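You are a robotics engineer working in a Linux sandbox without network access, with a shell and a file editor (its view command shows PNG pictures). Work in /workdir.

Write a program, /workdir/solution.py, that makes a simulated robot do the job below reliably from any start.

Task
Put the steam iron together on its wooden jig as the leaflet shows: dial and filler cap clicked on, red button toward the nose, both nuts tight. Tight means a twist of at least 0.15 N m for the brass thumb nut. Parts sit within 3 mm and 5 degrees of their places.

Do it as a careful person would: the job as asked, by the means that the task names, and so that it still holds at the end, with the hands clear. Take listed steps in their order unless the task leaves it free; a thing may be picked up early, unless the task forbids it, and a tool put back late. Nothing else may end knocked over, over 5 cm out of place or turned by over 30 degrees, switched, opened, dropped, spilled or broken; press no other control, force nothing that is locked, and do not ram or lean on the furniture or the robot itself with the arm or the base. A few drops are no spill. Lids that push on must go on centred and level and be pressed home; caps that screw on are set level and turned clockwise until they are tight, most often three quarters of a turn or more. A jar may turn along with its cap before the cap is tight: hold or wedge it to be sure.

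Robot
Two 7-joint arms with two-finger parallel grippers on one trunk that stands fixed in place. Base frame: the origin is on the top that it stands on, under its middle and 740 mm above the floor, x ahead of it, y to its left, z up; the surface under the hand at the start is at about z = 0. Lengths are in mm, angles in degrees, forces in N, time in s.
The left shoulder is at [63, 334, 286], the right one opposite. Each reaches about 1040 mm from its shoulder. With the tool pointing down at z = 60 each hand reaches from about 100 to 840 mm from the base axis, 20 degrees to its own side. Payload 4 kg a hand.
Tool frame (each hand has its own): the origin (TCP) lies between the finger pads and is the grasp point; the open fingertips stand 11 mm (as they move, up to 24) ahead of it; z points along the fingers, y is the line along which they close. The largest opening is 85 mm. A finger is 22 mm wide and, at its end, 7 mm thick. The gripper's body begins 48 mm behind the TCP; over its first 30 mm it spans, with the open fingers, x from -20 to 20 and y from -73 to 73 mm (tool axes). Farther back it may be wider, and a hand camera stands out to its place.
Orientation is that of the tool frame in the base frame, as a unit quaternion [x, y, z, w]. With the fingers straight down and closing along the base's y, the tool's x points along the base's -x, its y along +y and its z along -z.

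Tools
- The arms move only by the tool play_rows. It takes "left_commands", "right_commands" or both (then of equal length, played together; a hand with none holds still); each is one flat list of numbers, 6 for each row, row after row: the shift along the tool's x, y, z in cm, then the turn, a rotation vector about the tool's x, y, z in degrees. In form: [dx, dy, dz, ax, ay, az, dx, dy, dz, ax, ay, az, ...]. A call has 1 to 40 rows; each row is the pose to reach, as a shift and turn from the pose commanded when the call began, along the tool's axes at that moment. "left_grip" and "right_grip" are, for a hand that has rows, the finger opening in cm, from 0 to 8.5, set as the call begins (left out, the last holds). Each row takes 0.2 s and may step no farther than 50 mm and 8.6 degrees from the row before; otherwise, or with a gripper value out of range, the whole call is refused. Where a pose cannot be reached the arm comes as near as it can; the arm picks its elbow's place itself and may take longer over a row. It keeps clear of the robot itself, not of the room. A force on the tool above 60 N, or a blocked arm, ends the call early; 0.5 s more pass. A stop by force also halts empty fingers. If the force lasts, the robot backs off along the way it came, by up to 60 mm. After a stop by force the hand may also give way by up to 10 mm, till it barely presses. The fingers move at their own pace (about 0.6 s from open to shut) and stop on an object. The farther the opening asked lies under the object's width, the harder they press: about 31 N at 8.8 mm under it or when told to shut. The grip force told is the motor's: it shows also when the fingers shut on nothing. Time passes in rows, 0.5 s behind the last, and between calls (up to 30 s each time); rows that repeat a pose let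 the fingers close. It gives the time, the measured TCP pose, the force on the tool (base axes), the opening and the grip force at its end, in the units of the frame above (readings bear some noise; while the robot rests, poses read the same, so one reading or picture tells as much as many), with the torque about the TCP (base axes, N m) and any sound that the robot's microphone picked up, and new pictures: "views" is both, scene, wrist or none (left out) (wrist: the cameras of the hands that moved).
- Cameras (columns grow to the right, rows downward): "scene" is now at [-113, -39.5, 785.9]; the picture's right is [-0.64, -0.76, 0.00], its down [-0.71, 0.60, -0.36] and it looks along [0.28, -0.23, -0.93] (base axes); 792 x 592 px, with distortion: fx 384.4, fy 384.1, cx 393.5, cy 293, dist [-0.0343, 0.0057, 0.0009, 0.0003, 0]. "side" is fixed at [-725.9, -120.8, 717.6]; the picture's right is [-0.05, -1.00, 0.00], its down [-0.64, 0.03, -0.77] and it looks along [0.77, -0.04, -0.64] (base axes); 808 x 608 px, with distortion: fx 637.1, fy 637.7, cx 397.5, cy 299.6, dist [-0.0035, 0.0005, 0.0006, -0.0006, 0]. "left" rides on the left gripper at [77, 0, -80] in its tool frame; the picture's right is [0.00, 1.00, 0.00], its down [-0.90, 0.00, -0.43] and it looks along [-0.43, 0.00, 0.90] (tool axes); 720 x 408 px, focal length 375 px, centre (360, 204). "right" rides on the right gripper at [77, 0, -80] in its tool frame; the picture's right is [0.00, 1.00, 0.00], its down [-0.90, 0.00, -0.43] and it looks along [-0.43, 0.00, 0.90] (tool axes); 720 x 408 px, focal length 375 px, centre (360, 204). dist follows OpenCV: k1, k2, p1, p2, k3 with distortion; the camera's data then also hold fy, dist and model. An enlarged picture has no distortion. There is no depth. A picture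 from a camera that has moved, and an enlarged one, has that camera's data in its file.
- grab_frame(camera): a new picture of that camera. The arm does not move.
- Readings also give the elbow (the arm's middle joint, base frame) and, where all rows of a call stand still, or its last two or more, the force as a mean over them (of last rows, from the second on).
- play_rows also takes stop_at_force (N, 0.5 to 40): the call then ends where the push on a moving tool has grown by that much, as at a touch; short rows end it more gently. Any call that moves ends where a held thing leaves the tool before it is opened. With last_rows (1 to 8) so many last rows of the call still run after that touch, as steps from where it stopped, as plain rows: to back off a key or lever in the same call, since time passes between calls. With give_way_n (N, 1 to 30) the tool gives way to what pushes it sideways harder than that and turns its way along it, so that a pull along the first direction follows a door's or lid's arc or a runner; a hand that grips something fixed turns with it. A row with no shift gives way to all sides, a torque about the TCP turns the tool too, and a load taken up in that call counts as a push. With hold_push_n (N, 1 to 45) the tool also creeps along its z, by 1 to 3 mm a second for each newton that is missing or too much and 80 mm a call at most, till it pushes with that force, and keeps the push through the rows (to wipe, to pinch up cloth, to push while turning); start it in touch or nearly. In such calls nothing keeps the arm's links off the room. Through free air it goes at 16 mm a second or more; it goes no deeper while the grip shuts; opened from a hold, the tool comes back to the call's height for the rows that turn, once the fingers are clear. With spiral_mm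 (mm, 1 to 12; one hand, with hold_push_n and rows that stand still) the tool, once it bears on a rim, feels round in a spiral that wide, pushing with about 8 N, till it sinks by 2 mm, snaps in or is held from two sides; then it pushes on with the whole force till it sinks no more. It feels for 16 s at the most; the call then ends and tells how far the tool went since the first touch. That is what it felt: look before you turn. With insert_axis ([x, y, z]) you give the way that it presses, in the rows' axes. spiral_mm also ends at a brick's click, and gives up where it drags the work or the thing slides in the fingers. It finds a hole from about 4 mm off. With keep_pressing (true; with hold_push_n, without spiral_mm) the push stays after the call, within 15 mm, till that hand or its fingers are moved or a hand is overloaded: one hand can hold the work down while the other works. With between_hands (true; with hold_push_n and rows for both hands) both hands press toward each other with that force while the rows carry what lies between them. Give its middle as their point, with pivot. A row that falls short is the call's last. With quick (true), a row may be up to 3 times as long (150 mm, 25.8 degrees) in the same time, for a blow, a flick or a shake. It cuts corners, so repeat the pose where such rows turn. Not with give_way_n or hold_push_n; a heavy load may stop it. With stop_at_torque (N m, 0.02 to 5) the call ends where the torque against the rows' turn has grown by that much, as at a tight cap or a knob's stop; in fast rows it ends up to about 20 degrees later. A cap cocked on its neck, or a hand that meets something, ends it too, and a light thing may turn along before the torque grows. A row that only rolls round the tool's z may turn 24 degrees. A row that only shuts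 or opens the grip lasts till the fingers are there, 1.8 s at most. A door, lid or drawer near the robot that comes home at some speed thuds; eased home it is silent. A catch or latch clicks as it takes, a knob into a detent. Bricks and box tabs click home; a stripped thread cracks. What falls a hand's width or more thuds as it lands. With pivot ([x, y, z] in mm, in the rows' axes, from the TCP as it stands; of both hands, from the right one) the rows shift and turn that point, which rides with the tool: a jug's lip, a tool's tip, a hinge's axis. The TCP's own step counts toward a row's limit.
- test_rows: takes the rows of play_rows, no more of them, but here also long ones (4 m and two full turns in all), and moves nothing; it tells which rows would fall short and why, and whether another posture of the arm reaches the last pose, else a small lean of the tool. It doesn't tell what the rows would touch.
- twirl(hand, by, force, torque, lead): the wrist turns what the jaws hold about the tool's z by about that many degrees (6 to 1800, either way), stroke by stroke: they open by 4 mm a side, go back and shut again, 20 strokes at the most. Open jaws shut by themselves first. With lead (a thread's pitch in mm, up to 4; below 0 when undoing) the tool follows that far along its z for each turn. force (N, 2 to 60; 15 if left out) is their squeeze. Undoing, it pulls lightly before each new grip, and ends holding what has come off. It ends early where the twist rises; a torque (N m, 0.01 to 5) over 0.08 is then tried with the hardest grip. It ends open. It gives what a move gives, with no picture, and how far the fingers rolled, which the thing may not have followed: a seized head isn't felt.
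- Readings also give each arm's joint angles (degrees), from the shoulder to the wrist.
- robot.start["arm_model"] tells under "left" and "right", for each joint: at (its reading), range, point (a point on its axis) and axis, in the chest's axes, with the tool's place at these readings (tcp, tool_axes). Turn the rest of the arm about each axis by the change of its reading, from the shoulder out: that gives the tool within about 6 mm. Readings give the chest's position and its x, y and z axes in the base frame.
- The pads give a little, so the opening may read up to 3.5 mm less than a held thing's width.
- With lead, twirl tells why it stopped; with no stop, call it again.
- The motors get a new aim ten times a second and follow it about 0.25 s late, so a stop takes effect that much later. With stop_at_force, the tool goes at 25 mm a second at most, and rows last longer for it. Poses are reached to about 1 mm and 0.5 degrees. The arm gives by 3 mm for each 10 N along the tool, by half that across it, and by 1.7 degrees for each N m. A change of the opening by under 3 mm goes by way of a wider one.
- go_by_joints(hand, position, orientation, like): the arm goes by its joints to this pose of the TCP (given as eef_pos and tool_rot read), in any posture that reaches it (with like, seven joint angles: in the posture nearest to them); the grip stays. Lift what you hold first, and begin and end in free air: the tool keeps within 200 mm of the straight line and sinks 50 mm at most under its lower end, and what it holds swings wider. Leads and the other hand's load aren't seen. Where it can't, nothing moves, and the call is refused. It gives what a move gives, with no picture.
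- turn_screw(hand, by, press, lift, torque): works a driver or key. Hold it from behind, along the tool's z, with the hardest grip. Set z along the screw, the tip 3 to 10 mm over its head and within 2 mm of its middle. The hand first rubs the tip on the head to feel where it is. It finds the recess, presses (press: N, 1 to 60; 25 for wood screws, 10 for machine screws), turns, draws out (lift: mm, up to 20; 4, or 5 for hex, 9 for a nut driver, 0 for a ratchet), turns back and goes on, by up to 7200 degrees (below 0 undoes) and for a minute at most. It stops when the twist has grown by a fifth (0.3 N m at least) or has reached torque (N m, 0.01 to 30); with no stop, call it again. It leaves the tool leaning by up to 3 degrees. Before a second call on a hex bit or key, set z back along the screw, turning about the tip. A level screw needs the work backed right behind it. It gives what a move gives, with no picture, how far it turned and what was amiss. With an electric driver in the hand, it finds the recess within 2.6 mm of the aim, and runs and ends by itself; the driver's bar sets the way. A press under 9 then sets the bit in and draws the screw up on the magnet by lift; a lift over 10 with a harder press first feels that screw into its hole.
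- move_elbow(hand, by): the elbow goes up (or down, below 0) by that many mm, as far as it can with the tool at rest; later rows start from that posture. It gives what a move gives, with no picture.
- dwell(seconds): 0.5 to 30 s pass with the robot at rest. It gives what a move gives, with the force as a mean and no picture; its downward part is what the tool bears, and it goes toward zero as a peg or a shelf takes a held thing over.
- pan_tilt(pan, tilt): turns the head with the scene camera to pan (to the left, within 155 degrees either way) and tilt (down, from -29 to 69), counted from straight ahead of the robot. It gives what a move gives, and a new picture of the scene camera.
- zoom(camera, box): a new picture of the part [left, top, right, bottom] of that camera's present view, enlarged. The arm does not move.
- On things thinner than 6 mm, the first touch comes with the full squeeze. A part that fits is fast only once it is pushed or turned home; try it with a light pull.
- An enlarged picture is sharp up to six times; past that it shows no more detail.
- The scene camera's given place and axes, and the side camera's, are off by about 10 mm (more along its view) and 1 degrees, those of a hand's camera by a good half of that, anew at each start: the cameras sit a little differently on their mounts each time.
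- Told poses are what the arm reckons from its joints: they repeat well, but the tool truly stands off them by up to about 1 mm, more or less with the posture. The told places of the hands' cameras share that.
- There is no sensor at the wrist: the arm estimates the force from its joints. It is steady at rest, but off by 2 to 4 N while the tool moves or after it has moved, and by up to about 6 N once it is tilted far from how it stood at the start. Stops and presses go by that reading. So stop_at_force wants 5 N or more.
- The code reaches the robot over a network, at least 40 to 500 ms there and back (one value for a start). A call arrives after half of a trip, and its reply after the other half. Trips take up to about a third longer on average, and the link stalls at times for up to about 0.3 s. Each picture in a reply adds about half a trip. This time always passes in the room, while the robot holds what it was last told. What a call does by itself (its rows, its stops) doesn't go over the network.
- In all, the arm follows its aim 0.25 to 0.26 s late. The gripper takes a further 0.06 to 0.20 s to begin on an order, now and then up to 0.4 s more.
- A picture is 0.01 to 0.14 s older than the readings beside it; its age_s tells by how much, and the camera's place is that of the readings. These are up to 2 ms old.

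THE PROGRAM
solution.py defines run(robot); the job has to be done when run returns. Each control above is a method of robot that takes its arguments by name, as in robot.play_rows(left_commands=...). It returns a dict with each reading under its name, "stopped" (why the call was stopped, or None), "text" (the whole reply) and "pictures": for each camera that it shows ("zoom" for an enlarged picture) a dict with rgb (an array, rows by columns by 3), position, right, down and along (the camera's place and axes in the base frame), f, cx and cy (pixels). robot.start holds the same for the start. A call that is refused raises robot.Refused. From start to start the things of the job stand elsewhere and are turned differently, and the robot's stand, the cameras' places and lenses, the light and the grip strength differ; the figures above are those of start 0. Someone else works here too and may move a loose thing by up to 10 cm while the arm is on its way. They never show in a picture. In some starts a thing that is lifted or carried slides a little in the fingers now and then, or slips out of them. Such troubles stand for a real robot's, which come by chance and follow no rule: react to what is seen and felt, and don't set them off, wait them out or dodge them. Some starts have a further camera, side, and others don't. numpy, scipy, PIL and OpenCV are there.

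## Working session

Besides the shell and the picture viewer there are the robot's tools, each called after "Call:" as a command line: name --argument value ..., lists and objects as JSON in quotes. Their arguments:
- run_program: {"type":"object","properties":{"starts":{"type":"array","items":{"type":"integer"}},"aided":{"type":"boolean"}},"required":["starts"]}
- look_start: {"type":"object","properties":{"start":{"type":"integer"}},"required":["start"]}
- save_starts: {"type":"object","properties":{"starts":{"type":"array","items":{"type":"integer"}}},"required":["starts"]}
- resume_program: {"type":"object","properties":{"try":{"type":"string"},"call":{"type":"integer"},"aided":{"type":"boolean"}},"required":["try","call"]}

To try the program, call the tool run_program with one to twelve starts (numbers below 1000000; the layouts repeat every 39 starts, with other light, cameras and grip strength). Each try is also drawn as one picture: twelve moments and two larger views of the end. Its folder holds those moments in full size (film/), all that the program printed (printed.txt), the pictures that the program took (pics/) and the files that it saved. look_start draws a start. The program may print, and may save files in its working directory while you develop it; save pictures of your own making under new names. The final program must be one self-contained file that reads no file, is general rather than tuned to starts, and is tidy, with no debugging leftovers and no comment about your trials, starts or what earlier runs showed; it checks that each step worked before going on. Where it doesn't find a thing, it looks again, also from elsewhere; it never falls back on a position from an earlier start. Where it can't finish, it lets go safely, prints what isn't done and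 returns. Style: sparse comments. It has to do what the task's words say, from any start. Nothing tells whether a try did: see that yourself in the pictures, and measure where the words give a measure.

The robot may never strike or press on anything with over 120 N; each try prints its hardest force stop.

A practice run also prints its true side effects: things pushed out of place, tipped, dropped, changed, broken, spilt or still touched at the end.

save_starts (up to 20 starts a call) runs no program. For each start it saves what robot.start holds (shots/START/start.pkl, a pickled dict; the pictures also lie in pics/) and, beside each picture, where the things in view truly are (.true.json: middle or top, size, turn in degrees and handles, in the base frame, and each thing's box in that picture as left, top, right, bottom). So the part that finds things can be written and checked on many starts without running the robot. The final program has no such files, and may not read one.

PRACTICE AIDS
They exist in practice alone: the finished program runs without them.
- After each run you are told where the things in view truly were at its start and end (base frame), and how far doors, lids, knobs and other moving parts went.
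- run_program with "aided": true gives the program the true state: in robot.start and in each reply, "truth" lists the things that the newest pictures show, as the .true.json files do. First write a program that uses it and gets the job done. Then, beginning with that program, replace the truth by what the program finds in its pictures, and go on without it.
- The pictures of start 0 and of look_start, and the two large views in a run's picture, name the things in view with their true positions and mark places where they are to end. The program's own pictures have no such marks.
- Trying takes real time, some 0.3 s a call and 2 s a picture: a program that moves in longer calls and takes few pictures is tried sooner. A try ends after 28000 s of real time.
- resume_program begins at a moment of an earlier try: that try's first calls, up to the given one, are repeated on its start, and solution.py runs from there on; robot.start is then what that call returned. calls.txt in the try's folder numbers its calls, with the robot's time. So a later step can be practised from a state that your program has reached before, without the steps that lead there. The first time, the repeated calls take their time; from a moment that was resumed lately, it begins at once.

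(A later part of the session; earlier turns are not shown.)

```bash
cd /workdir && cat src/d_arm.py src/b_parts.py && cat dev/hooks.py tmp/dev2.py tmp/lg.sh tmp/ed.py
```

```text
def spin(axis, angles):
    K = np.cross(np.eye(3), axis)
    s, c = np.sin(angles)[:, None, None], np.cos(angles)[:, None, None]
    return np.eye(3) + s * K + (1 - c) * (K @ K)


class Arm:
    """Kinematics of one arm, for many postures at once."""

    def __init__(self, model, chest):
        self.at, self.limits = np.array(model["at"]), np.array(model["range"])
        self.axes, self.points = unit(np.array(model["axis"])), np.array(model["point"]) + chest
        self.tool = pose(np.array(model["tcp"]) + chest)
        self.tool[:3, :3] = Rotation.from_matrix(np.array(model["tool_axes"]).T).as_matrix()
        (points,), (axes,), (self.upright,) = self.forward(np.zeros(7))
        self.signs = np.sign([axes[i, 1 if i % 2 else 2] for i in range(7)])
        self.shoulder = np.r_[points[0, :2], points[1, 2]]
        self.lengths = np.diff([*points[[1, 3, 5], 2], self.upright[2, 3]])
        foot = self.shoulder * [1, 1, 0]
        self.stand = np.r_[capsule(foot, self.shoulder, 48, 12), [(*self.shoulder, 62)],
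                           capsule(foot + [-18, 0, 10], foot + [-18, 0, 70], 46, 3)]

    def forward(self, Q):
        turned = np.radians(np.atleast_2d(Q) - self.at)
        T = np.tile(np.eye(4), (len(turned), 1, 1))
        points, axes = [], []
        for i in range(7):
            points.append(T[:, :3, :3] @ self.points[i] + T[:, :3, 3])
            axes.append(T[:, :3, :3] @ self.axes[i])
            T[:, :3, :3] = T[:, :3, :3] @ spin(self.axes[i], turned[:, i])
            T[:, :3, 3] = points[-1] - T[:, :3, :3] @ self.points[i]
        return np.stack(points, axis=1), np.stack(axes, axis=1), T @ self.tool

    def tool_at(self, q):
        return self.forward(q)[2][0]

    def links(self, Q):
        """Balls along the upper arm and the forearm, and the tool's poses."""
        points, _, tools = self.forward(Q)
        share = np.linspace(0, 1, 9)[1:, None]
        centres = np.concatenate([points[:, None, i] * (1 - share) + points[:, None, i + 2] * share for i in (1, 3)], 1)
        return np.concatenate([centres, np.full((*centres.shape[:2], 1), 52.0)], axis=2), tools

    def body(self, q, opening=85):
        links, tools = self.links(q)
        return np.r_[self.stand, links[0], placed(tools[0], hand_balls(opening))]

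    def solve(self, tools, swivel):
        """Joint angles for tool poses, the elbow swung by `swivel` from its highest place; and which ones hold."""
        a, b, c = self.lengths
        line = tools[:, :3, 3] - c * tools[:, :3, 2] - self.shoulder
        u, d = unit(line), np.clip(norm(line, axis=1), a - b + 20, a + b - 1)
        up = unit(EZ - u * u[:, 2:])
        swivel = np.radians(swivel)[:, None]
        out = up * np.cos(swivel) + np.cross(u, up) * np.sin(swivel)
        rise = np.arccos((a * a + d * d - b * b) / (2 * a * d))[:, None]
        z, y = u * np.cos(rise) + out * np.sin(rise), np.cross(out, u)
        upper = np.stack([np.cross(y, z), y, z], axis=2)
        bend = np.pi - np.arccos((a * a + b * b - d * d) / (2 * a * b))

        def zyz(M):
            return np.c_[np.arctan2(M[:, 1, 2], M[:, 0, 2]), np.arccos(np.clip(M[:, 2, 2], -1, 1)),
                         np.arctan2(M[:, 2, 1], -M[:, 2, 0])]

        first = zyz(upper)
        back = np.abs(first[:, 2]) > np.pi / 2
        first[back] = first[back] * [1, -1, 1] + [np.pi, 0, np.pi]
        last = zyz((upper @ spin(EY, bend)).transpose(0, 2, 1) @ tools[:, :3, :3] @ self.upright[:3, :3].T)
        return self.reach(wrap(np.degrees(np.c_[first, bend, last]) * self.signs), tools)

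    def reach(self, Q, tools, rounds=5):
        """From postures Q to the tool poses by least joint motion."""
        for k in range(rounds + 1):
            points, axes, now = self.forward(Q)
            turn = Rotation.from_matrix(tools[:, :3, :3] @ now[:, :3, :3].transpose(0, 2, 1)).as_rotvec()
            miss = np.c_[tools[:, :3, 3] - now[:, :3, 3], 300 * turn]
            if k < rounds:
                J = np.concatenate([np.cross(axes, now[:, None, :3, 3] - points), 300 * axes], axis=2)
                step = J @ np.linalg.solve(J.transpose(0, 2, 1) @ J + 100 * np.eye(6), miss[:, :, None])
                Q = Q + np.degrees(step[:, :, 0]).clip(-15, 15)
        return Q, (norm(miss, axis=1) < 1) & (self.slack(Q) > 0)

    def slack(self, Q):
        """Degrees to the nearest joint limit, less what is kept in reserve."""
        reserve = np.array([[4, 3, 4, 12, 4, 3, 5], [4, 3, 4, 2.5, 4, 3, 5]])
        return np.minimum(Q - self.limits[:, 0] - reserve[0], self.limits[:, 1] - reserve[1] - Q).min(axis=-1)


# The iron's frame: x toward the nose, z up from the sole's underside. Each part's own frame has its foot at z = 0.
STATIONS = np.array([0, 17, 37, 61, 90, 120, 147.5, 173, 195, 215, 232, 250]) / 250
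BEAM = np.array([45.9, 50.9, 53.7, 55, 54.9, 52.9, 48.25, 40.7, 31.8, 22.1, 12.5, 1]) / 55
JIG_TOP, STUDS, STUD_TOP = 12.0, (-90.0, 35.0), 134.0
COARSE = [0, 3, 6, 11]


def boat(x0, x1, half, z, pick=slice(None)):
    return outline(x0 + STATIONS[pick] * (x1 - x0), BEAM[pick] * half, z)


def box(x0, x1, half, z0, z1):
    return [rect(x0, x1, half, z0), rect(x0, x1, half, z1)]


def bar(x0, x1, half, z0, z1, r):
    steps = [(r - r * np.cos(a), r - r * np.sin(a)) for a in np.radians([0, 30, 60, 86])]
    levels = [(inset, z0 + dz) for inset, dz in steps[::-1]] + [(inset, z1 - dz) for inset, dz in steps]
    return [rect(x0 + inset, x1 - inset, half - inset, z, r - inset) for inset, z in levels]


BOARD = [rect(-160, 140, 75, 0), rect(-160, 140, 75, 10.8), rect(-158.8, 138.8, 73.8, JIG_TOP)]
PEGS = [lathe(x, side * y, [(5.9, JIG_TOP), (5.9, 15.5), (4.3, 18.2)], 12)
        for x, y in ((-132.1, 25), (-60.1, 62.3), (75.2, 37.3)) for side in (1, -1)]
SCREWS = [(circle(x, y, 3.9, 12.5, 10), 0) for x in (-148, 128) for y in (63, -63)]
RODS = [lathe(x, 0, [(2.45, 22), (2.45, STUD_TOP - 2), (1.45, STUD_TOP)], 12) for x in STUDS]
POSTS = [box(x - 2.5, x + 2.5, 2.5, 22, STUD_TOP) for x in STUDS]
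SHAPES = {
    "jig": Shape([BOARD] + PEGS, [(boat(-125, 125, 55, 12.1), 1)] + SCREWS),
    "plate": Shape([[boat(-122.4, 122.4, 53.5, 0), boat(-125, 125, 55, 6)],
                    box(-105, 50, 20, 6, 18) + [rect(-103, 48, 18, 22)]] + RODS),
    "studs": Shape(RODS, (), 1),
    "shield": Shape([[boat(-125, 125, 55, 0), boat(-125, 125, 55, 11.7), boat(-121.7, 120.8, 51.4, 18)]],
                    [(rect(-105.6, 50.6, 20.55, 18), 0)]),
    "tank": Shape([[boat(-113.6, 111.7, 29.35, 0), boat(-113.6, 111.7, 29.35, 22.7), boat(-110.1, 107.8, 25.95, 28)],
                   lathe(72, 0, [(7.5, 28), (7.5, 32.6), (4, 35)]), lathe(-28, 0, [(3.95, 28), (3.95, 34.8), (2.15, 37)])],
                  [(circle(x, 0, 3.3, 28, 40), 1) for x in STUDS] + [(circle(72, 0, 3.4, 35.1), 1)], 2.5),
    "handle": Shape([bar(-81.5, 78.6, 15, 42.5, 66.9, 7.15),
                     [rect(-84.5, -41.2, 19.3, 1.5, 4.8), rect(-81.5, -45.1, 19.2, 36.5, 4.8)],
                     [rect(47.5, 81, 13.6, 1.5, 4.8), rect(50, 76, 14, 36.5, 4.8)]],
                    [(circle(x, 0, 3.23, 66.8, 24), 0) for x in (-62.5, 62.5)] + [(rect(25.5, 41.5, 6.87, 67.2), 0)], 1.5),
    "dial": Shape([lathe(0, 0, [(19.4, 0), (19.4, 7), (19, 13), (18.4, 15), (16.5, 16)], 36)],
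                  [(circle(0, 0, 13, 16.1, 60), -1), (circle(0, 0, 4.2, 0), 0)], 1.5),
    "cap": Shape([lathe(0, 0, [(12, 0), (12, 14), (11.4, 15.4), (10, 16)], 48)], [(circle(0, 0, 7.8, 0, 30), 0)], 1.5),
    "nut": Shape([lathe(0, 0, [(11.4, 0), (11.4, 12.5), (11.1, 13)], 48)], [(circle(0, 0, 2.85, z, 30), z > 0) for z in (0, 13)], 1.5),
    "leaflet": Shape([[rect(-210, 210, 2, 0) + [0, -94, 0], rect(-210, 210, 2, 265) + [0, 58, 0]]], (), 12),
}
HULLS = {
    "jig": Shape([box(-160, 140, 75, 0, 14)] + [lathe(*peg[0].mean(axis=0)[:2], [(8, 12), (8, 18)], 4) for peg in PEGS], (), 10),
    "plate": Shape([[boat(-125, 130, 57, z, COARSE) for z in (0, 6)], box(-105, 50, 20, 6, 22)] + POSTS, (), 20),
    "shield": Shape([[r + [0, y, 0] for r in box(-125, 50, 17.2, 0, 18)] for y in (37.8, -37.8)]
                    + [box(-125, -105.5, 46, 0, 18), [outline([50, 127], [46, 5], z) for z in (0, 18)]], (), 20),
    "tank": Shape([[boat(-113, 117, 31, z, COARSE) for z in (0, 29)], box(-32, -24, 4, 28, 37), box(64, 80, 8, 28, 35)], (), 20),
    "handle": Shape([box(-82, 79, 15, 41, 66), box(-85, -41, 20, 0, 41), box(47, 81, 14, 0, 41)], (), 20),
    "dial": Shape([lathe(0, 0, [(21, 0), (21, 16)], 8)], (), 20),
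    "cap": Shape([lathe(0, 0, [(13, 0), (13, 16)], 8)], (), 20),
    "nut": Shape([lathe(0, 0, [(13, 0), (13, 13)], 8)], (), 20),
    "leaflet": Shape([[rect(-210, 210, 96, 0), rect(-210, 210, 3, 265) + [0, 58, 0]]], (), 20),
}
SEATS = {"plate": flat(0, 0, 0), "shield": flat(0, 0, 6), "tank": flat(0, 0, 24), "dial": flat(-28, 0, 52),
         "cap": flat(72, 0, 52), "handle": flat(-27.5, 0, 52), "nut 1": flat(STUDS[0], 0, 117),
         "nut 2": flat(STUDS[1], 0, 117)}
ROUND, CLICKING = ("dial", "cap", "nut"), ("dial", "cap")
OVERTURN = pose((0, 0, 16), (180, 0, 0))
THREADED = {"tank": 28.0, "handle": 66.8}  # the heights of the rims of their holes


def kind_of(name):
    return name.split()[0]


def flesh(kind):
    """Points spread through a part's body."""
    shape = SHAPES[kind]
    points = np.random.default_rng(0).uniform(shape.points.min(axis=0), shape.points.max(axis=0), (8000, 3))
    return points[shape.holds(points) & HULLS[kind].holds(points)][:150]


# ---------------------------------------------------------------- the robot's body

MOUNT = pose((77, 0, -80), (0, -25.5, 0)) @ pose(turn=(0, 0, 90))


def fingertip(opening):
    """How far the fingertips stand ahead of the TCP: they swing forward as they shut."""
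    return np.sqrt(57.15 ** 2 - (opening / 2 - 5.15) ** 2) - 32.26


def fingers(opening):
    """The fingers as solids in the tool's frame, a little too large, to mask them in the hand's pictures."""
    tip, y = fingertip(opening), opening / 2
    solids = []
    for side in (1, -1):
        solids.append([r + [0, side * (y + 7), 0] for r in box(-13.5, 13.5, 9.5, tip - 40, tip + 2.5)])
        solids.append([r + [0, side * (y + 14), 0] for r in box(-22, 22, 22, tip - 75, tip - 33)])
    return Shape(solids, (), 100)


def hand_balls(opening):
    """Rows of x, y, z, radius that fill the hand, in the tool's frame."""
    tip, y = fingertip(opening), opening / 2
    balls = [(0, 0, -z, 40) for z in (100, 130, 160)] + [(0, 0, -z, 47) for z in (200, 240, 275)]
    balls += [(85, 0, -100, 23), (55, 0, -115, 10), (55, 0, -155, 22)]
    for s in (1, -1):
        balls += [(x, s * (y + 4), tip - 4, 4) for x in (-7, 7)]
        balls += [(x, s * (y + 6.5), tip - z, 7) for x in (-4, 4) for z in (13, 23, 33)]
        balls += [(x, s * b, z, 12) for x in (-9, 9) for b, z in ((y + 18, tip - 47), (y / 2 + 38, -58), (55, -80))]
        balls += [(0, s * 18, -72, 25), (-42, s * 7, -96, 16), (-42, s * 7, -112, 16), (55, s * 32, -155, 22)]
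    return np.array(balls, float)


def capsule(a, b, radius, n):
    return np.c_[np.linspace(a, b, n), np.full(n, radius)]


MAST = np.r_[capsule((0, 0, 5), (0, 0, 45), 52, 3), capsule((-105, 11, 105), (54, 11, 105), 16, 11),
             capsule((-105, -11, 105), (54, -11, 105), 16, 11), [(-85, 0, 110, 40)],
             capsule((-5, 0, 130), (-157, 0, 720), 26, 24), [(-120, 0, 770, 85)]]

import pickle, time
np.set_printoptions(precision=2, suppress=True, linewidth=190)
NAMES={'sole plate':'plate','cream heat shield':'shield','green water tank':'tank','grey handle':'handle','black heat dial':'dial','yellow filler cap':'cap','brass thumb nut':'nut','leaflet':'leaflet'}
DBG={'n':0,'truth':[],'verbose':0}
def log(*a): print(f"[{DBG['n']}]",*a)
import re
def short(t):
    t=str(t)
    t=re.sub(r"(left|right) joints allow a turn about the tool's z of: \[.*?\]",'',t)
    t=t.replace('the force on the tool changed by as much as was asked','FORCE').replace("the commanded pose now lies on the row's line, as far along as the tool got",'').replace(' (right hand)','').replace(' (left hand)','').replace('stopped in row','row')
    return t[:420]
def trace(rig,name,a,r):
    DBG['n']+=1
    if DBG['n']>DBG.get('max',1000): raise RuntimeError('too many calls')
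    if 'truth' in r: DBG['truth']=r['truth']
    ex=[l for l in r['text'].split('\n') if l.strip() and not l.startswith(('left_','right_','chest','head','clock','truth'))]
    h=a.get('hand') or ('left' if 'left_commands' in a else 'right' if 'right_commands' in a else None)
    if name=='go_by_joints':
        d=np.abs(rig.joints(h)-a['like']).max()
        if d>6: log('  posture off',h,rig.joints(h)-a['like'])
        ex=ex[1:]
    if not h and any('hear' in l for l in ex): log(' >',name,short(' / '.join(l for l in ex if 'hear' in l)))
    if h and (r['stopped'] or DBG['verbose'] and name!='go_by_joints' or any('sound' in l or 'hear' in l for l in ex)):
        log(' >',name,{k:v for k,v in a.items() if 'commands' not in k and k not in('position','like','orientation')},'t',r.get('clock'),rig.read(h,'eef_pos'),'F',rig.read(h,'force'),'w',rig.opening(h),rig.read(h,'finger_force'),'|',short(r['stopped']),'|',short(' / '.join(ex)))
def truth(kind,T,top=False):
    c=[t for t in DBG['truth'] if NAMES.get(t['name'])==kind]
    if c:
        t=min(c,key=lambda t:norm(T[:2,3]-t['centre'][:2])); print('      TRUE',t['centre'][:2],t['yaw'],t['tilt'],t.get('foot_top_z'),'est',T[:3,3],round(yaw_of(T),1),round(lean_of(T),1))
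def report(b,s):
    log('note',s.camera,' '.join(f'{t.kind[:2]}({t.T[0,3]:.0f},{t.T[1,3]:.0f}'+('' if t.kind in ROUND else f',{yaw_of(t.T):.0f}')+f'|{t.trust:.2f})' for t in sorted(b.loose,key=lambda t:t.kind)),'MISSING '+' '.join(b.missing()) if b.missing() else '')
def snap(name,sight,items,s=1):
    img=cv2.resize(sight.rgb[...,::-1],None,fx=s,fy=s,interpolation=cv2.INTER_CUBIC)
    for (shape,T),col in zip(items,[(255,0,255),(0,255,0),(0,0,255),(255,255,0),(255,0,0),(0,255,255)]*3):
        i=shape.seen_from(inv(T)[:3,3]); P=apply(T,shape.points[i]); ok=sight.in_sight(P)
        for u in (sight.pixels(P[ok])+.5)*s-.5: cv2.circle(img,(int(u[0]*16),int(u[1]*16)),12,col,-1,cv2.LINE_AA,4)
    cv2.imwrite(f"d{DBG['n']:03d}_{name}.jpg",img,[1,88])
    pickle.dump(dict(f=sight.f,centre=sight.centre,T=sight.T,mask=cv2.imencode('.png',(sight.depth>0).astype(np.uint8))[1],items=[(next(k for k in SHAPES if SHAPES[k] is s),T) for s,T in items]),open(f"d{DBG['n']:03d}_{name}.pkl",'wb'))

def keep(job,tag):
    r,b=job.rig,job.bench; th=lambda t:None if t is None else (t.kind,t.T,t.trust)
    d=dict(rig={k:getattr(r,k) for k in('lens','frame','eye','blue','calibrated','sounds')},model={k:r.robot.start[k] for k in('arm_model','chest position') if k in r.robot.start},
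       bench={k:getattr(b,k) for k in('jig','mounted','area','walls','floor','doubt','first_bodies','tones','lost','astray')},table=b.table[::7],loose=[th(t) for t in b.loose],held=th(job.held),hand=job.hand,done=job.done,state={k:v for k,v in r.state.items() if k.startswith(HANDS)})
    pickle.dump(d,open(f"k{DBG['n']}.pkl",'wb')); log('KEEP',tag)
def revive(robot,run,call):
    d=pickle.load(open(f'/workdir/runs/{run}/k{call}.pkl','rb')); DBG['n']=call
    for k,v in d['model'].items(): robot.start.setdefault(k,v)
    robot.start.update(d.get('state',{})); robot.start.update({k:v for k,v in robot.dwell(seconds=0.5).items() if k not in('pictures',)})
    j=Job(robot); j.rig.__dict__.update(d['rig']); j.bench.__dict__.update(d['bench']); j.bench.table=d['table']
    j.bench.loose=[Thing(*t) for t in d['loose']]; j.held=d['held'] and Thing(*d['held']); j.hand=d['hand']; j.done=d['done']
    return j
def dump(b,name,kind,place,sights):
    pickle.dump(dict(kind=kind,place=place,tones=b.tones.get(kind),truth=[t for t in DBG['truth'] if NAMES.get(t['name'])==kind],loose=[(t.kind,t.T) for t in b.loose],jig=b.jig,mounted=b.mounted,
        sights=[dict(jpg=cv2.imencode('.png',s.rgb)[1],T=s.T,f=s.f,centre=s.centre,blue=s.blue,depth=cv2.imencode('.png',s.depth.astype(np.uint16))[1]) for s in sights]),open(f"L{DBG['n']:04d}_{kind}.pkl",'wb'))
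import pickle,sys,json,os,glob,time
sys.path.insert(0,'/workdir/tmp')
from mont import mont
for f in sorted(glob.glob("/workdir/src/*.py"))+["/workdir/dev/hooks.py"]: exec(compile(open(f).read(),f,'exec'))
np.set_printoptions(precision=2,suppress=True,linewidth=170)
def draw(view,shape,T,img=None,col=(255,0,255),s=1):
    if img is None: img=cv2.resize(view.rgb[...,::-1],None,fx=s,fy=s,interpolation=cv2.INTER_CUBIC)
    i=shape.seen_from(inv(T)[:3,3]); P=apply(T,shape.points[i]); ok=view.in_sight(P)
    for u in (view.pixels(P[ok])+.5)*s-.5: cv2.circle(img,(int(u[0]*16),int(u[1]*16)),12,col,-1,cv2.LINE_AA,4)
    return img
def truths(i):
    T={}
    for f in glob.glob(f'/workdir/shots/{i}/pics/*.true.json'):
        for t in json.load(open(f))['things']: T[(t['name'],tuple(t['centre']))]=t
    return list(T.values())
def start(i): return pickle.load(open(f'/workdir/shots/{i}/start.pkl','rb'))
def load(base):
    base=base.replace('.png','')
    c=json.load(open(base+'.json')); c={k:(np.array(v) if isinstance(v,list) else v) for k,v in c.items()}
    c['rgb']=cv2.imread(base+'.png')[...,::-1]; return c
NAMES={'sole plate':'plate','cream heat shield':'shield','green water tank':'tank','grey handle':'handle','black heat dial':'dial','yellow filler cap':'cap','brass thumb nut':'nut','leaflet':'leaflet'}
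def layout(i):
    s=start(i); tr=truths(i)
    arms={h:Arm(s['arm_model'][h],np.array(s['chest position'])) for h in HANDS}
    things=[(NAMES[t['name']],flat(*t['centre'][:2],0,t['yaw'])) for t in tr]
    return s,arms,things
def room(i):
    J,_=pickle.load(open('/workdir/tmp/jigs.pkl','rb'))[i]
    s,arms,things=layout(i)
    walls=[]
    for n,d in ((-J[:3,1],480),(-J[:3,0],690)):
        off=n@J[:3,3]-d+30
        off=min(off,min(n@a.shoulder for a in arms.values())-75)
        walls.append((n,off))
    return s,arms,things,J,walls
def wsight(png,opening=85,lens=np.eye(4),blue=None):
    s=Sight(load(png) if isinstance(png,str) else png,blue); s.camera='left'; s.T=s.told@lens
    s.mask_shape(fingers(opening),inv(MOUNT@lens)); s.balance(); return s
def fit6(s,shape,T0,reaches=(12,8,5,3,2,1.5),spread=[10,10,10,3,3,3]):
    st=inv(s.T)@T0
    x,sh,n,se=fit([(s,shape,lambda x:st@pose(x[:3],x[3:]))],np.zeros(6),spread,reaches)
    return st@pose(x[:3],x[3:]),sh,n,se
def pic(run,call):
    calls=[int(l.split()[0]) for l in open(f'/workdir/runs/{run}/calls.txt') if l.split()[-1] in('grab_frame','zoom','pan_tilt')]
    fs=sorted((f for f in glob.glob(f'/workdir/runs/{run}/pics/*.png') if not os.path.basename(f).startswith('000')),key=lambda f:int(os.path.basename(f).split('_')[0]))
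    return fs[calls.index(call)]
def bundle(build,p0,items,prior=1.0,reaches=(1.5,1,.8,.6,.6)):
    """items: [sight,T from camera]; refines shape parameters and poses"""
    p=np.array(p0,float); counts=build(p,None).counts; n=len(p)
    for reach in reaches:
        sh=build(p,counts); ds=[build(p+1e-3*e,counts) for e in np.eye(n)]
        rows=[];R=[];W=[];L=[]
        for k,(s,T) in enumerate(items):
            px=np.clip(reach*s.f/np.median(apply(T,sh.points)[:,2]),2,45)
            i,nr,uv,w=s.edges(sh,T,px)
            res=lambda S,T:((s.pixels(apply(T,S.points[i]))-uv)*nr).sum(1)
            r=res(sh,T); J=np.zeros((len(r),n+6*len(items)))
            for j in range(n): J[:,j]=(res(ds[j],T)-r)/1e-3
            for j in range(6): J[:,n+6*k+j]=(res(sh,T@nudge(1e-3*np.eye(6)[j]))-r)/1e-3
            rows.append(J);R.append(r);W.append(w);L.append(np.full(len(r),px))
        J,r,w0,L=map(np.concatenate,(rows,R,W,L)); mv=np.zeros(J.shape[1])
        P=np.r_[np.broadcast_to(prior,n)**-2.,np.tile([.1,.1,.1,4,1,.1],len(items))]
        for width in(1.2,.9,.7,.6,.6):
            w=w0*np.maximum(0,1-((r+J@mv)/(width*L))**2)**2
            H=J.T@(J*w[:,None])+np.diag(P); mv=-np.linalg.solve(H,J.T@(w*r)+P*np.r_[p-p0,np.zeros(6*len(items))])
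        p=p+mv[:n]
        for k,it in enumerate(items): it[1]=it[1]@nudge(mv[n+6*k:n+6*k+6])
    print('rms',np.sqrt((w*(r+J@mv)**2).sum()/w.sum()),'se',np.sqrt(np.diag(inv(H)))[:n])
    return p,build(p,None)
def snapped(run,call,name):
    d=pickle.load(open(f'/workdir/runs/{run}/d{call:03d}_{name}.pkl','rb'))
    if name=='insp0':
        k=call
        while True:
            k-=1
            try:
                f=pic(run,k); break
            except ValueError: pass
    else: f=pic(run,call)
    s=Sight(load(f)); s.T=d['T']; s.camera='left'
    s.depth=np.where(cv2.imdecode(d['mask'],0)>0,FAR,0).astype(np.float32)
    assert abs(s.f-d['f'])<1
    return s,d['items']
class Fake:
    class Refused(Exception): pass
    def __init__(s,i): s.start=start(i%39)
    def dwell(s,**k): return {}
def offline(run,call): return revive(Fake(int(run.split('start')[1])),run,call)
#!/bin/bash
# lg.sh RUN [from call] [width]
awk -v n=${2:-0} '{ if (match($0,/^\[[0-9]+\]/)) c=substr($0,2,RLENGTH-2)+0; if (c>=n) print }' /workdir/runs/$1/log.txt | awk '/TRUE/{ if(p ~ /located|verify|close look/) {sub(/^ +/," "); sub(/ est .*/,""); printf "%s", $0}; p=""; next} {p=$0} /^\[[0-9]+\] +(held|stage|line up|inspect|hole|note|posture off|KEEP|studs|twirl)/{next} /FORCE;/ && !/heard/{next} {sub(/\[ *-?[0-9]+\. .*\] None/,""); if(/heard/){h=$0; sub(/.*heard/,"heard",h); $0=$1" "h}; printf "\n%s", $0}' | cut -c1-${3:-170}
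def sub(f,a,b,n=1):
    f='/workdir/'+f; s=open(f).read(); assert a in s,(f,a); open(f,'w').write(s.replace(a,b) if n==0 else s.replace(a,b,n))
def cut(f,a,b,new):
    f='/workdir/'+f; s=open(f).read(); i=s.index(a); j=s.index(b,i) if b else len(s); open(f,'w').write(s[:i]+new+s[j:])
```

```bash
cd /workdir && ls runs | grep 023; grep -n "Setback\|verify\|step \|inspect" runs/023_start42/log.txt | cut -c1-260 | head -60
```

```text
023_start39
023_start42
023_start45
023_start46
023_start50
023_start52
023_start54
023_start58
023_start69
023_start70
023_start72
023_start74
10:[67] KEEP step plate
28:[95]   inspect 0.94 466 [ 0.77 -0.68  1.32 -0.12 -0.17  0.05]
42:[110]   inspect 0.91 847 [-0.61  0.43 -0.94  0.01  0.01 -0.01] pl[ 1.86 -0.36  1.41 -0.13 -0.17  0.29]
43:[110] verify plate 0.88 [ 1.86 -0.36  1.41] 0.21 0.29
45:[110] KEEP step shield
57:[135]   inspect 0.91 506 [-0.41 -0.09 -0.08 -0.01  0.05 -0.03] pl[-0.22  0.25  0.03]
95:[169]   inspect 0.94 479 [ 0.12  0.09  0.09 -0.01 -0.01 -0.02] pl[-0.01  0.5  -0.19]
107:[182]   inspect 0.83 745 [ 0.1   0.26  0.15 -0.01 -0.01  0.01] pl[-0.01 -0.03 -0.22] sh[ 0.3   0.03  8.06  0.59 -1.04 -0.13]
108:[182] verify shield 0.77 [0.31 0.06 8.06] 1.2 0.09
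110:Setback: the shield does not sit right.
111:[183] KEEP step shield
140:[248]   inspect 0.96 494 [-0.03 -0.09 -0.27 -0.02  0.04 -0.02] pl[-0.05  0.36 -0.08]
149:[257]   inspect 0.88 744 [ 0.36  0.03 -0.01  0.04 -0.01  0.03] pl[ 0.08 -0.24 -0.11] sh[-0.7  -0.08 -0.37 -0.18  0.39  0.01]
150:[257] verify shield 0.85 [-0.79  0.16 -0.37] 0.43 0.11
152:[257] KEEP step tank
167:[280]   inspect 0.82 822 [-0.16  0.65  0.59  0.06  0.03  0.01] pl[ 0.1  -0.24  0.17] sh[ 0.09  0.15 -0.04]
198:[303]   inspect 0.8 1314 [-0.38 -0.04  0.11  0.06 -0.04 -0.01] pl[-0.7  -0.11 -0.04] sh[ 0.35 -0.12  0.04] ta[-1.99  0.69  2.9   0.64  1.65  0.17]
199:[303] verify tank 0.75 [-1.29  0.8   2.9 ] 1.77 0.22
201:Setback: the tank does not sit right.
202:[304] KEEP step tank
205:Setback: the tank is out of reach.
206:[310] KEEP step tank
207:Setback: the tank is out of reach.
208:[311] KEEP step tank
209:Setback: the tank is out of reach.
210:[312] KEEP step tank
211:Setback: the tank is out of reach.
```

```bash
cd /workdir && sed -n 10,110p runs/023_start42/log.txt | cut -c1-230; echo ....; sed -n 140,206p runs/023_start42/log.txt | cut -c1-230
```

```text
[67] KEEP step plate
[67] plan plate seat left 2.6 [-86.   5.  -0. 124.   0.  51.  70.] None
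[71] note left ca(319,451|0.84) di(526,501|0.68) ha(434,-16,-69|0.62) le(608,174,-86|0.72) nu(308,546|0.76) nu(177,255|0.74) pl(135,657,-139|0.23) sh(230,-56,-176|0.70) ta(403,536,-99|0.67) 
[71] plan plate seat left 2.6 [-73.  16.  -0. 110.   0.  54.  32.] None
[74] note left ca(319,451|0.80) di(526,501|0.66) ha(434,-16,-69|0.61) le(608,174,-86|0.70) nu(309,547|0.82) nu(177,255|0.71) pl(120,629,33|0.74) sh(230,-56,-176|0.68) ta(403,536,-99|0.66) 
[74] plan plate seat left 2.0 [-81.   7.  -0. 122.   0.  51.  47.] None
[77] note left ca(319,451|0.77) di(526,501|0.65) ha(434,-16,-69|0.60) le(608,174,-86|0.68) nu(309,547|0.79) nu(177,255|0.69) pl(120,629,33|0.80) sh(230,-56,-176|0.66) ta(403,536,-99|0.64) 
[77] plan plate seat left 1.9 [-81.   7.  -0. 122.   0.  51.  47.] None
[80]   close look [-0.65  0.45] 0.87
      TRUE [121.0, 630.0] 34.0 0 [0.0, 134.0] est [119.53 629.3    0.  ] 33.5 0.0
[85]   held plate 0.63 211 [0.24 1.86 0.13] [ 0.01 -0.01 -0.26] tries 9
      TRUE [120.0, 630.0] 34.0 0 [0.0, 134.0] est [118.91 630.58   0.24] 33.1 0.0
[88]   held plate 0.93 210 [ 0.25 -0.22  1.44] [-0.07 -0.24  0.01] tries 0
      TRUE [121.0, 631.0] 34.0 0 [164.0, 299.0] est [119.21 630.62 166.46] 33.1 0.1
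[93]   held plate 0.93 210 [-0.05 -0.08  0.03] [-0.07  0.03  0.05] tries 0
      TRUE [416.0, 238.0] -90.0 0 [160.0, 295.0] est [414.6  238.3  162.39] -90.1 0.1
[95]   held plate 0.93 168 [-0.01 -0.01 -0.12] [-0.01 -0.04  0.01] tries 0
      TRUE [197.0, 239.0] -90.0 0 [160.0, 295.0] est [195.39 239.55 162.1 ] -90.1 0.1
[95]   inspect 0.94 466 [ 0.77 -0.68  1.32 -0.12 -0.17  0.05]
[96] KEEP insert
[96]   line up 136.3 0.12
[102]   held plate 0.94 209 [-0.08 -0.02  0.37] [-0.04  0.33  0.04] tries 0
      TRUE [309.0, 238.0] -90.0 1 [25.0, 162.0] est [308.57 239.81  26.77] -90.6 0.6
[102]   line up 1.17 0.72
[104]   held plate 0.93 209 [-0.02 -0.02  0.04] [-0.02  0.09  0.03] tries 0
      TRUE [309.0, 239.0] -90.0 0 [25.0, 160.0] est [308.58 239.67  26.36] -90.0 0.1
[104]   line up 0.69 0.2
[105]  > play_rows {'stop_at_force': 7} t 191.6 [309.  253.   47.2] F [-1.6  0.8 -5.8] w 40.0 29.6 | row 7: FORCE;  |  / row 7: FORCE; 
[106]  > play_rows {'stop_at_force': 7} t 193.1 [309.2 252.   44.2] F [-0.5  0.3 -5.7] w 40.0 29.7 | row 4: FORCE;  |  / row 4: FORCE; 
[107]   held plate 0.96 209 [ 0.02 -0.04 -0.09] [-0.05 -0.06  0.03] tries 0
      TRUE [309.0, 239.0] -90.0 0 [12.0, 146.0] est [308.58 239.67  12.69] -90.0 0.2
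[107]   stage 0 0.0 [0.32 0.51 0.69] [-0.17 -0.13  0.14] [-0.5  0.3 -5.7]
[110]   inspect 0.91 847 [-0.61  0.43 -0.94  0.01  0.01 -0.01] pl[ 1.86 -0.36  1.41 -0.13 -0.17  0.29]
[110] verify plate 0.88 [ 1.86 -0.36  1.41] 0.21 0.29
      TRUE [309.0, 239.0] -90.0 0 [12.0, 146.0] est [307.7  238.13  13.41] -89.9 0.2
[110] KEEP step shield
[110] plan shield seat right 0.9 [ 58.  19.  -0. 114.   0.  47. -54.] None
[117] note right ca(319,451|0.75) di(526,501|0.63) ha(434,-16,-69|0.59) le(608,174,-86|0.66) nu(309,547|0.76) nu(177,255|0.67) sh(229,-58,-176|0.82) ta(403,536,-99|0.63) 
[117] plan shield seat right 0.3 [ 58.  19.  -0. 114.   0.  47. -55.] None
[120]   close look [0.56 0.13] 0.95
      TRUE [232.0, -58.0] -176.0 0 [0.0, 18.0] est [228.3  -57.99   0.  ] -176.4 0.0
[125]   held shield 0.96 153 [-0.31  0.07  0.51] [0.02 0.06 0.05] tries 0
      TRUE [232.0, -58.0] -176.0 0 [0.0, 18.0] est [228.5  -57.73   0.65] -176.3 0.2
[128]   held shield 0.91 150 [ 0.33 -0.06  0.02] [-0.01  0.22  0.02] tries 0
      TRUE [231.0, -57.0] -176.0 0 [130.0, 149.0] est [228.5  -56.94 131.06] -176.3 0.4
[135]   held shield 0.91 148 [ 0.55 -0.01 -0.14] [-0.01  0.2   0.01] tries 0
      TRUE [417.0, 238.0] -90.0 1 [178.0, 199.0] est [414.9  236.33 179.97] -90.2 0.1
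[135]   inspect 0.91 506 [-0.41 -0.09 -0.08 -0.01  0.05 -0.03] pl[-0.22  0.25  0.03]
[136] KEEP insert
[136]   line up 134.65 0.85
[140]   held shield 0.8 215 [ 1.81  0.13 -3.01] [ 0.01  3.69 -0.04] tries 53
      TRUE [309.0, 239.0] -91.0 3 [37.0, 67.0] est [308.41 236.08  42.58] -90.2 3.5
[140]   line up 4.38 3.7
[142]   held shield 0.78 214 [ 0.9   0.02 -0.18] [ 0.    0.11 -0.02] tries 53
      TRUE [309.0, 242.0] -90.0 1 [43.0, 66.0] est [307.82 236.92  45.32] -90.0 0.3
[142]   line up 1.54 0.34
[146]   held shield 0.8 215 [ 0.94  0.   -0.16] [0.   0.16 0.01] tries 53
      TRUE [309.0, 243.0] -90.0 1 [42.0, 67.0] est [307.44 237.45  45.22] -89.9 0.3
[146]   line up 0.98 0.13
[148]   held shield 0.81 211 [-1.12 -0.01  0.18] [-0.   -0.19 -0.03] tries 53
      TRUE [309.0, 244.0] -91.0 1 [43.0, 67.0] est [308.34 239.51  46.1 ] -90.0 0.2
[150]   held shield 0.84 165 [2.01 0.01 0.98] [ 0.   -1.42  0.  ] tries 0
      TRUE [308.0, 243.0] -91.0 3 [23.0, 57.0] est [307.48 236.2   30.83] -89.9 2.0
[150]   stage 10 0.0 [ 2.19 -0.52 11.43] [-0.02 -1.83 -0.01] [-0.7  1.7  1.9]
[152]   held shield 0.8 220 [ 1.67  0.01 -0.18] [0.01 0.16 0.02] tries 53
      TRUE [309.0, 245.0] -90.0 1 [33.0, 57.0] est [308.27 236.72  35.21] -89.8 0.4
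[154]   held shield 0.81 212 [-0.59  0.01  1.03] [ 0.01 -1.3   0.  ] tries 53
      TRUE [309.0, 246.0] -90.0 3 [23.0, 57.0] est [307.99 238.84  30.82] -89.7 1.8
[154]   stage 10 1.3 [-0.44 -0.01 11.44] [ 0.2  -1.66  0.16] [0.2 1.8 2.1]
[156]   held shield 0.79 216 [ 1.67  0.01 -0.17] [0.01 0.16 0.01] tries 53
      TRUE [309.0, 245.0] -90.0 2 [32.0, 59.0] est [307.84 236.72  35.76] -89.7 0.5
[158]   held shield 0.8 212 [0.12 0.02 1.3 ] [ 0.01 -1.66  0.01] tries 53
      TRUE [309.0, 247.0] -91.0 4 [23.0, 57.0] est [308.02 238.09  30.53] -90.3 1.6
[158]   stage 10 1.8 [ 0.31  0.02 11.15] [ 0.09 -1.42 -0.45] [-1.7  1.   2.1]
[160]   held shield 0.77 214 [-1.    0.01  0.31] [ 0.   -0.36 -0.01] tries 53
      TRUE [309.0, 247.0] -91.0 2 [31.0, 58.0] est [307.88 239.66  34.87] -89.7 0.4
[162]   held shield 0.81 215 [2.51 0.01 0.35] [ 0.   -0.5   0.01] tries 53
      TRUE [309.0, 246.0] -90.0 3 [24.0, 57.0] est [308.57 235.87  30.77] -89.6 0.9
[162]   stage 10 2.3 [ 2.53  0.57 11.38] [ 0.21 -0.73  0.29] [-1.3  2.2 -0.8]
[164]   held shield 0.75 205 [-2.4   0.    0.47] [ 0.   -0.56 -0.01] tries 53
      TRUE [309.0, 248.0] -91.0 2 [30.0, 58.0] est [308.   240.72  34.13] -90.1 0.4
[166]   held shield 0.78 213 [ 1.47  0.   -0.15] [0.   0.18 0.01] tries 53
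      TRUE [308.0, 246.0] -91.0 2 [47.0, 75.0] est [307.18 237.46  51.27] -90.1 0.2
[169]   held shield 0.8 183 [-0.58 -0.05 -2.37] [-0.    2.06  0.02] tries 53
      TRUE [417.0, 246.0] -91.0 1 [176.0, 196.0] est [416.27 237.14 175.6 ] -90.1 1.9
[169]   inspect 0.94 479 [ 0.12  0.09  0.09 -0.01 -0.01 -0.02] pl[-0.01  0.5  -0.19]
[170] KEEP insert
[170]   line up 132.44 2.04
[175]   held shield 0.78 203 [ 1.15  0.   -0.31] [0.01 0.41 0.02] tries 53
      TRUE [309.0, 247.0] -91.0 2 [40.0, 69.0] est [308.67 237.11  44.71] -90.1 0.3
[175]   line up 1.47 0.32
[177]   held shield 0.81 210 [-1.05  0.01  0.18] [ 0.01 -0.21  0.01] tries 53
      TRUE [309.0, 248.0] -91.0 2 [41.0, 70.0] est [308.14 239.12  45.35] -90.0 0.3
[177]   line up 0.76 0.19
[179]   held shield 0.8 212 [ 1.62 -0.01  0.01] [0.01 0.02 0.01] tries 53
      TRUE [309.0, 247.0] -91.0 3 [25.0, 57.0] est [308.14 236.73  30.94] -90.0 0.5
[179]   stage 10 0.0 [ 1.68 -0.35 11.57] [ 0.25 -0.28  0.02] [-2.3  1.8  1.9]
[182]   inspect 0.83 745 [ 0.1   0.26  0.15 -0.01 -0.01  0.01] pl[-0.01 -0.03 -0.22] sh[ 0.3   0.03  8.06  0.59 -1.04 -0.13]
[182] verify shield 0.77 [0.31 0.06 8.06] 1.2 0.09
      TRUE [310.0, 247.0] -91.0 5 [18.0, 59.0] est [308.52 238.1   27.42] -90.2 1.3
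Setback: the shield does not sit right.
....
[248]   inspect 0.96 494 [-0.03 -0.09 -0.27 -0.02  0.04 -0.02] pl[-0.05  0.36 -0.08]
[249] KEEP insert
[249]   line up 134.26 0.36
[252]   held shield 0.87 151 [ 0.13  0.02 -0.01] [-0.01  0.02 -0.  ] tries 0
      TRUE [310.0, 240.0] -90.0 1 [43.0, 65.0] est [308.19 238.71  45.32] -90.2 0.6
[252]   line up 0.57 0.43
[254]   held shield 0.85 165 [ 2.2   0.03 -0.34] [-0.    0.34  0.04] tries 0
      TRUE [310.0, 239.0] -91.0 0 [27.0, 47.0] est [308.33 235.55  28.15] -90.6 0.5
[254]   stage 10 0.0 [ 2.92 -0.47  8.8 ] [-0.12  0.58 -0.26] [-0.1 -0.2 -0.2]
[257]   inspect 0.88 744 [ 0.36  0.03 -0.01  0.04 -0.01  0.03] pl[ 0.08 -0.24 -0.11] sh[-0.7  -0.08 -0.37 -0.18  0.39  0.01]
[257] verify shield 0.85 [-0.79  0.16 -0.37] 0.43 0.11
      TRUE [311.0, 239.0] -90.0 0 [18.0, 36.0] est [308.73 239.14  18.97] -90.3 0.4
[257] KEEP step tank
[257] plan tank seat left 1.8 [-35.  25.  -0. 104.   0.  51. -46.] None
[263] note left ca(319,453|0.86) di(525,498|0.94) ha(432,-23,-69|0.66) le(608,174,-86|0.68) nu(178,257|0.71) nu(309,547|0.65) ta(401,533,-99|0.90) 
[263] plan tank seat left 1.4 [-35.  25.  -0. 104.   0.  50. -47.] None
[266]   close look [-0.1  -0.22] 0.79
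      TRUE [402.0, 534.0] -99.0 0 [0.0, 37.0] est [400.74 533.61   0.  ] -98.8 0.0
[271]   held tank 0.91 236 [ 0.11 -1.33  0.41] [0.   0.04 0.38] tries 0
      TRUE [400.0, 534.0] -98.0 0 [0.0, 37.0] est [399.43 533.73   0.37] -98.4 0.2
[274]   held tank 0.92 232 [ 0.23 -0.01  1.37] [ 0.   -0.69  0.01] tries 0
      TRUE [400.0, 534.0] -98.0 0 [130.0, 167.0] est [399.02 533.02 131.34] -98.5 0.5
[275]   posture off left [-7.82  0.05 -7.68 -0.22 -0.13  0.02  0.42]
[278]   held tank 0.85 233 [-0.17  0.03 -0.43] [0.01 0.33 0.02] tries 0
      TRUE [383.0, 240.0] -90.0 0 [185.0, 223.0] est [381.93 239.29 186.44] -90.7 0.0
[280]   held tank 0.83 234 [-0.04  0.01 -0.08] [0.   0.06 0.02] tries 0
      TRUE [237.0, 239.0] -90.0 0 [185.0, 224.0] est [236.12 238.34 186.94] -90.7 0.1
[280]   inspect 0.82 822 [-0.16  0.65  0.59  0.06  0.03  0.01] pl[ 0.1  -0.24  0.17] sh[ 0.09  0.15 -0.04]
[281] KEEP insert
[281]   line up 31.28 0.86
[284]   held tank 0.91 234 [0.01 0.04 0.  ] [0.01 0.   0.02] tries 0
      TRUE [310.0, 240.0] -90.0 0 [154.0, 192.0] est [308.5  238.87 155.09] -90.2 0.2
[284]   line up 0.43 0.35
[286]   held tank 0.91 234 [0.   0.02 0.  ] [ 0.01 -0.    0.01] tries 0
      TRUE [311.0, 239.0] -90.0 0 [149.0, 188.0] est [308.73 238.29 150.33] -90.2 0.5
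[286]   stage 112.5 0.0 [  0.32   0.13 112.98] [ 0.12 -0.35  0.1 ] [-1.3 -0.8 -1.3]
[288]   held tank 0.93 234 [-0.    0.01 -0.03] [0.   0.02 0.  ] tries 0
      TRUE [310.0, 239.0] -90.0 0 [143.0, 180.0] est [308.34 238.35 143.42] -90.2 0.3
[288]   stage 106 1.3 [  0.24  -0.25 106.07] [ 0.05 -0.14  0.08] [ 1.1 -2.7 -1.2]
[290]   held tank 0.88 234 [0.02 0.01 0.05] [ 0.   -0.04  0.  ] tries 0
      TRUE [310.0, 239.0] -90.0 0 [131.0, 169.0] est [307.6  237.92 131.85] -90.5 0.3
[290]   stage 95.5 0.0 [ 0.65 -0.96 94.5 ] [-0.05  0.39 -0.21] [-0.4 -1.8 -0.7]
[292]   held tank 0.88 234 [ 0.    0.01 -0.03] [ 0.    0.03 -0.  ] tries 0
      TRUE [311.0, 239.0] -90.0 0 [127.0, 165.0] est [309.06 238.44 127.85] -90.5 0.4
[292]   stage 90 1.3 [ 0.11  0.51 90.51] [ 0.01 -0.26 -0.18] [-1.4 -1.4 -1.6]
[294]   held tank 0.8 234 [0.01 0.01 0.04] [ 0.   -0.07 -0.01] tries 0
      TRUE [311.0, 239.0] -90.0 0 [104.0, 142.0] est [308.79 238.41 105.06] -90.0 0.1
[294]   stage 68 0.0 [ 0.08  0.28 67.72] [0.22 0.1  0.28] [ 0.4 -1.4 -1.1]
[296]   held tank 0.79 233 [-0.01 -0.01 -0.05] [0.   0.05 0.  ] tries 0
      TRUE [310.0, 239.0] -90.0 1 [75.0, 113.0] est [307.48 238.28  75.88] -90.5 0.6
[296]   stage 38 0.0 [ 0.13 -0.96 38.54] [-0.46  0.12 -0.23] [ 0.   0.  -1.8]
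[298]   held tank 0.8 235 [-0.21 -0.02 -0.2 ] [0.   0.26 0.01] tries 0
      TRUE [310.0, 239.0] -90.0 0 [43.0, 81.0] est [308.3  238.26  43.69] -90.0 0.3
[298]   stage 7 0.0 [ 0.06 -0.07  6.34] [0.21 0.48 0.27] [ 0.7 -1.6  0.4]
[299]  > play_rows {'stop_at_force': 7} t 565.4 [311.2 274.1  64.3] F [ 0.3 -2.4 -0.1] w 58.3 29.8 | row 7: FORCE;  |  / row 7: FORCE; 
[300]   held tank 0.79 234 [-0.04 -0.   -0.09] [ 0.    0.21 -0.  ] tries 0
      TRUE [311.0, 239.0] -90.0 0 [36.0, 73.0] est [309.27 238.67  36.27] -90.4 0.1
[300]   stage 0 0.0 [-0.37  0.91 -1.07] [ 0.07  0.19 -0.07] [ 0.3 -2.4 -0.1]
[303]   inspect 0.8 1314 [-0.38 -0.04  0.11  0.06 -0.04 -0.01] pl[-0.7  -0.11 -0.04] sh[ 0.35 -0.12  0.04] ta[-1.99  0.69  2.9   0.64  1.65  0.17]
[303] verify tank 0.75 [-1.29  0.8   2.9 ] 1.77 0.22
      TRUE [311.0, 239.0] -90.0 0 [36.0, 73.0] est [309.06 240.29  40.24] -90.1 1.6
Setback: the tank does not sit right.
[304] KEEP step tank
[307] note scene ca(319,453|0.82) di(525,498|0.90) ha(432,-23,-69|0.64) le(608,174,-86|0.76) nu(311,548|0.73) nu(178,257|0.69) ta(687,947,-149|0.19) 
[309] note scene ca(319,453|0.79) di(525,498|0.86) ha(432,-23,-69|0.63) le(608,174,-86|0.74) nu(308,543|0.75) nu(178,257|0.67) ta(687,947,-149|0.19) 
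Setback: the tank is out of reach.
[310] KEEP step tank
```

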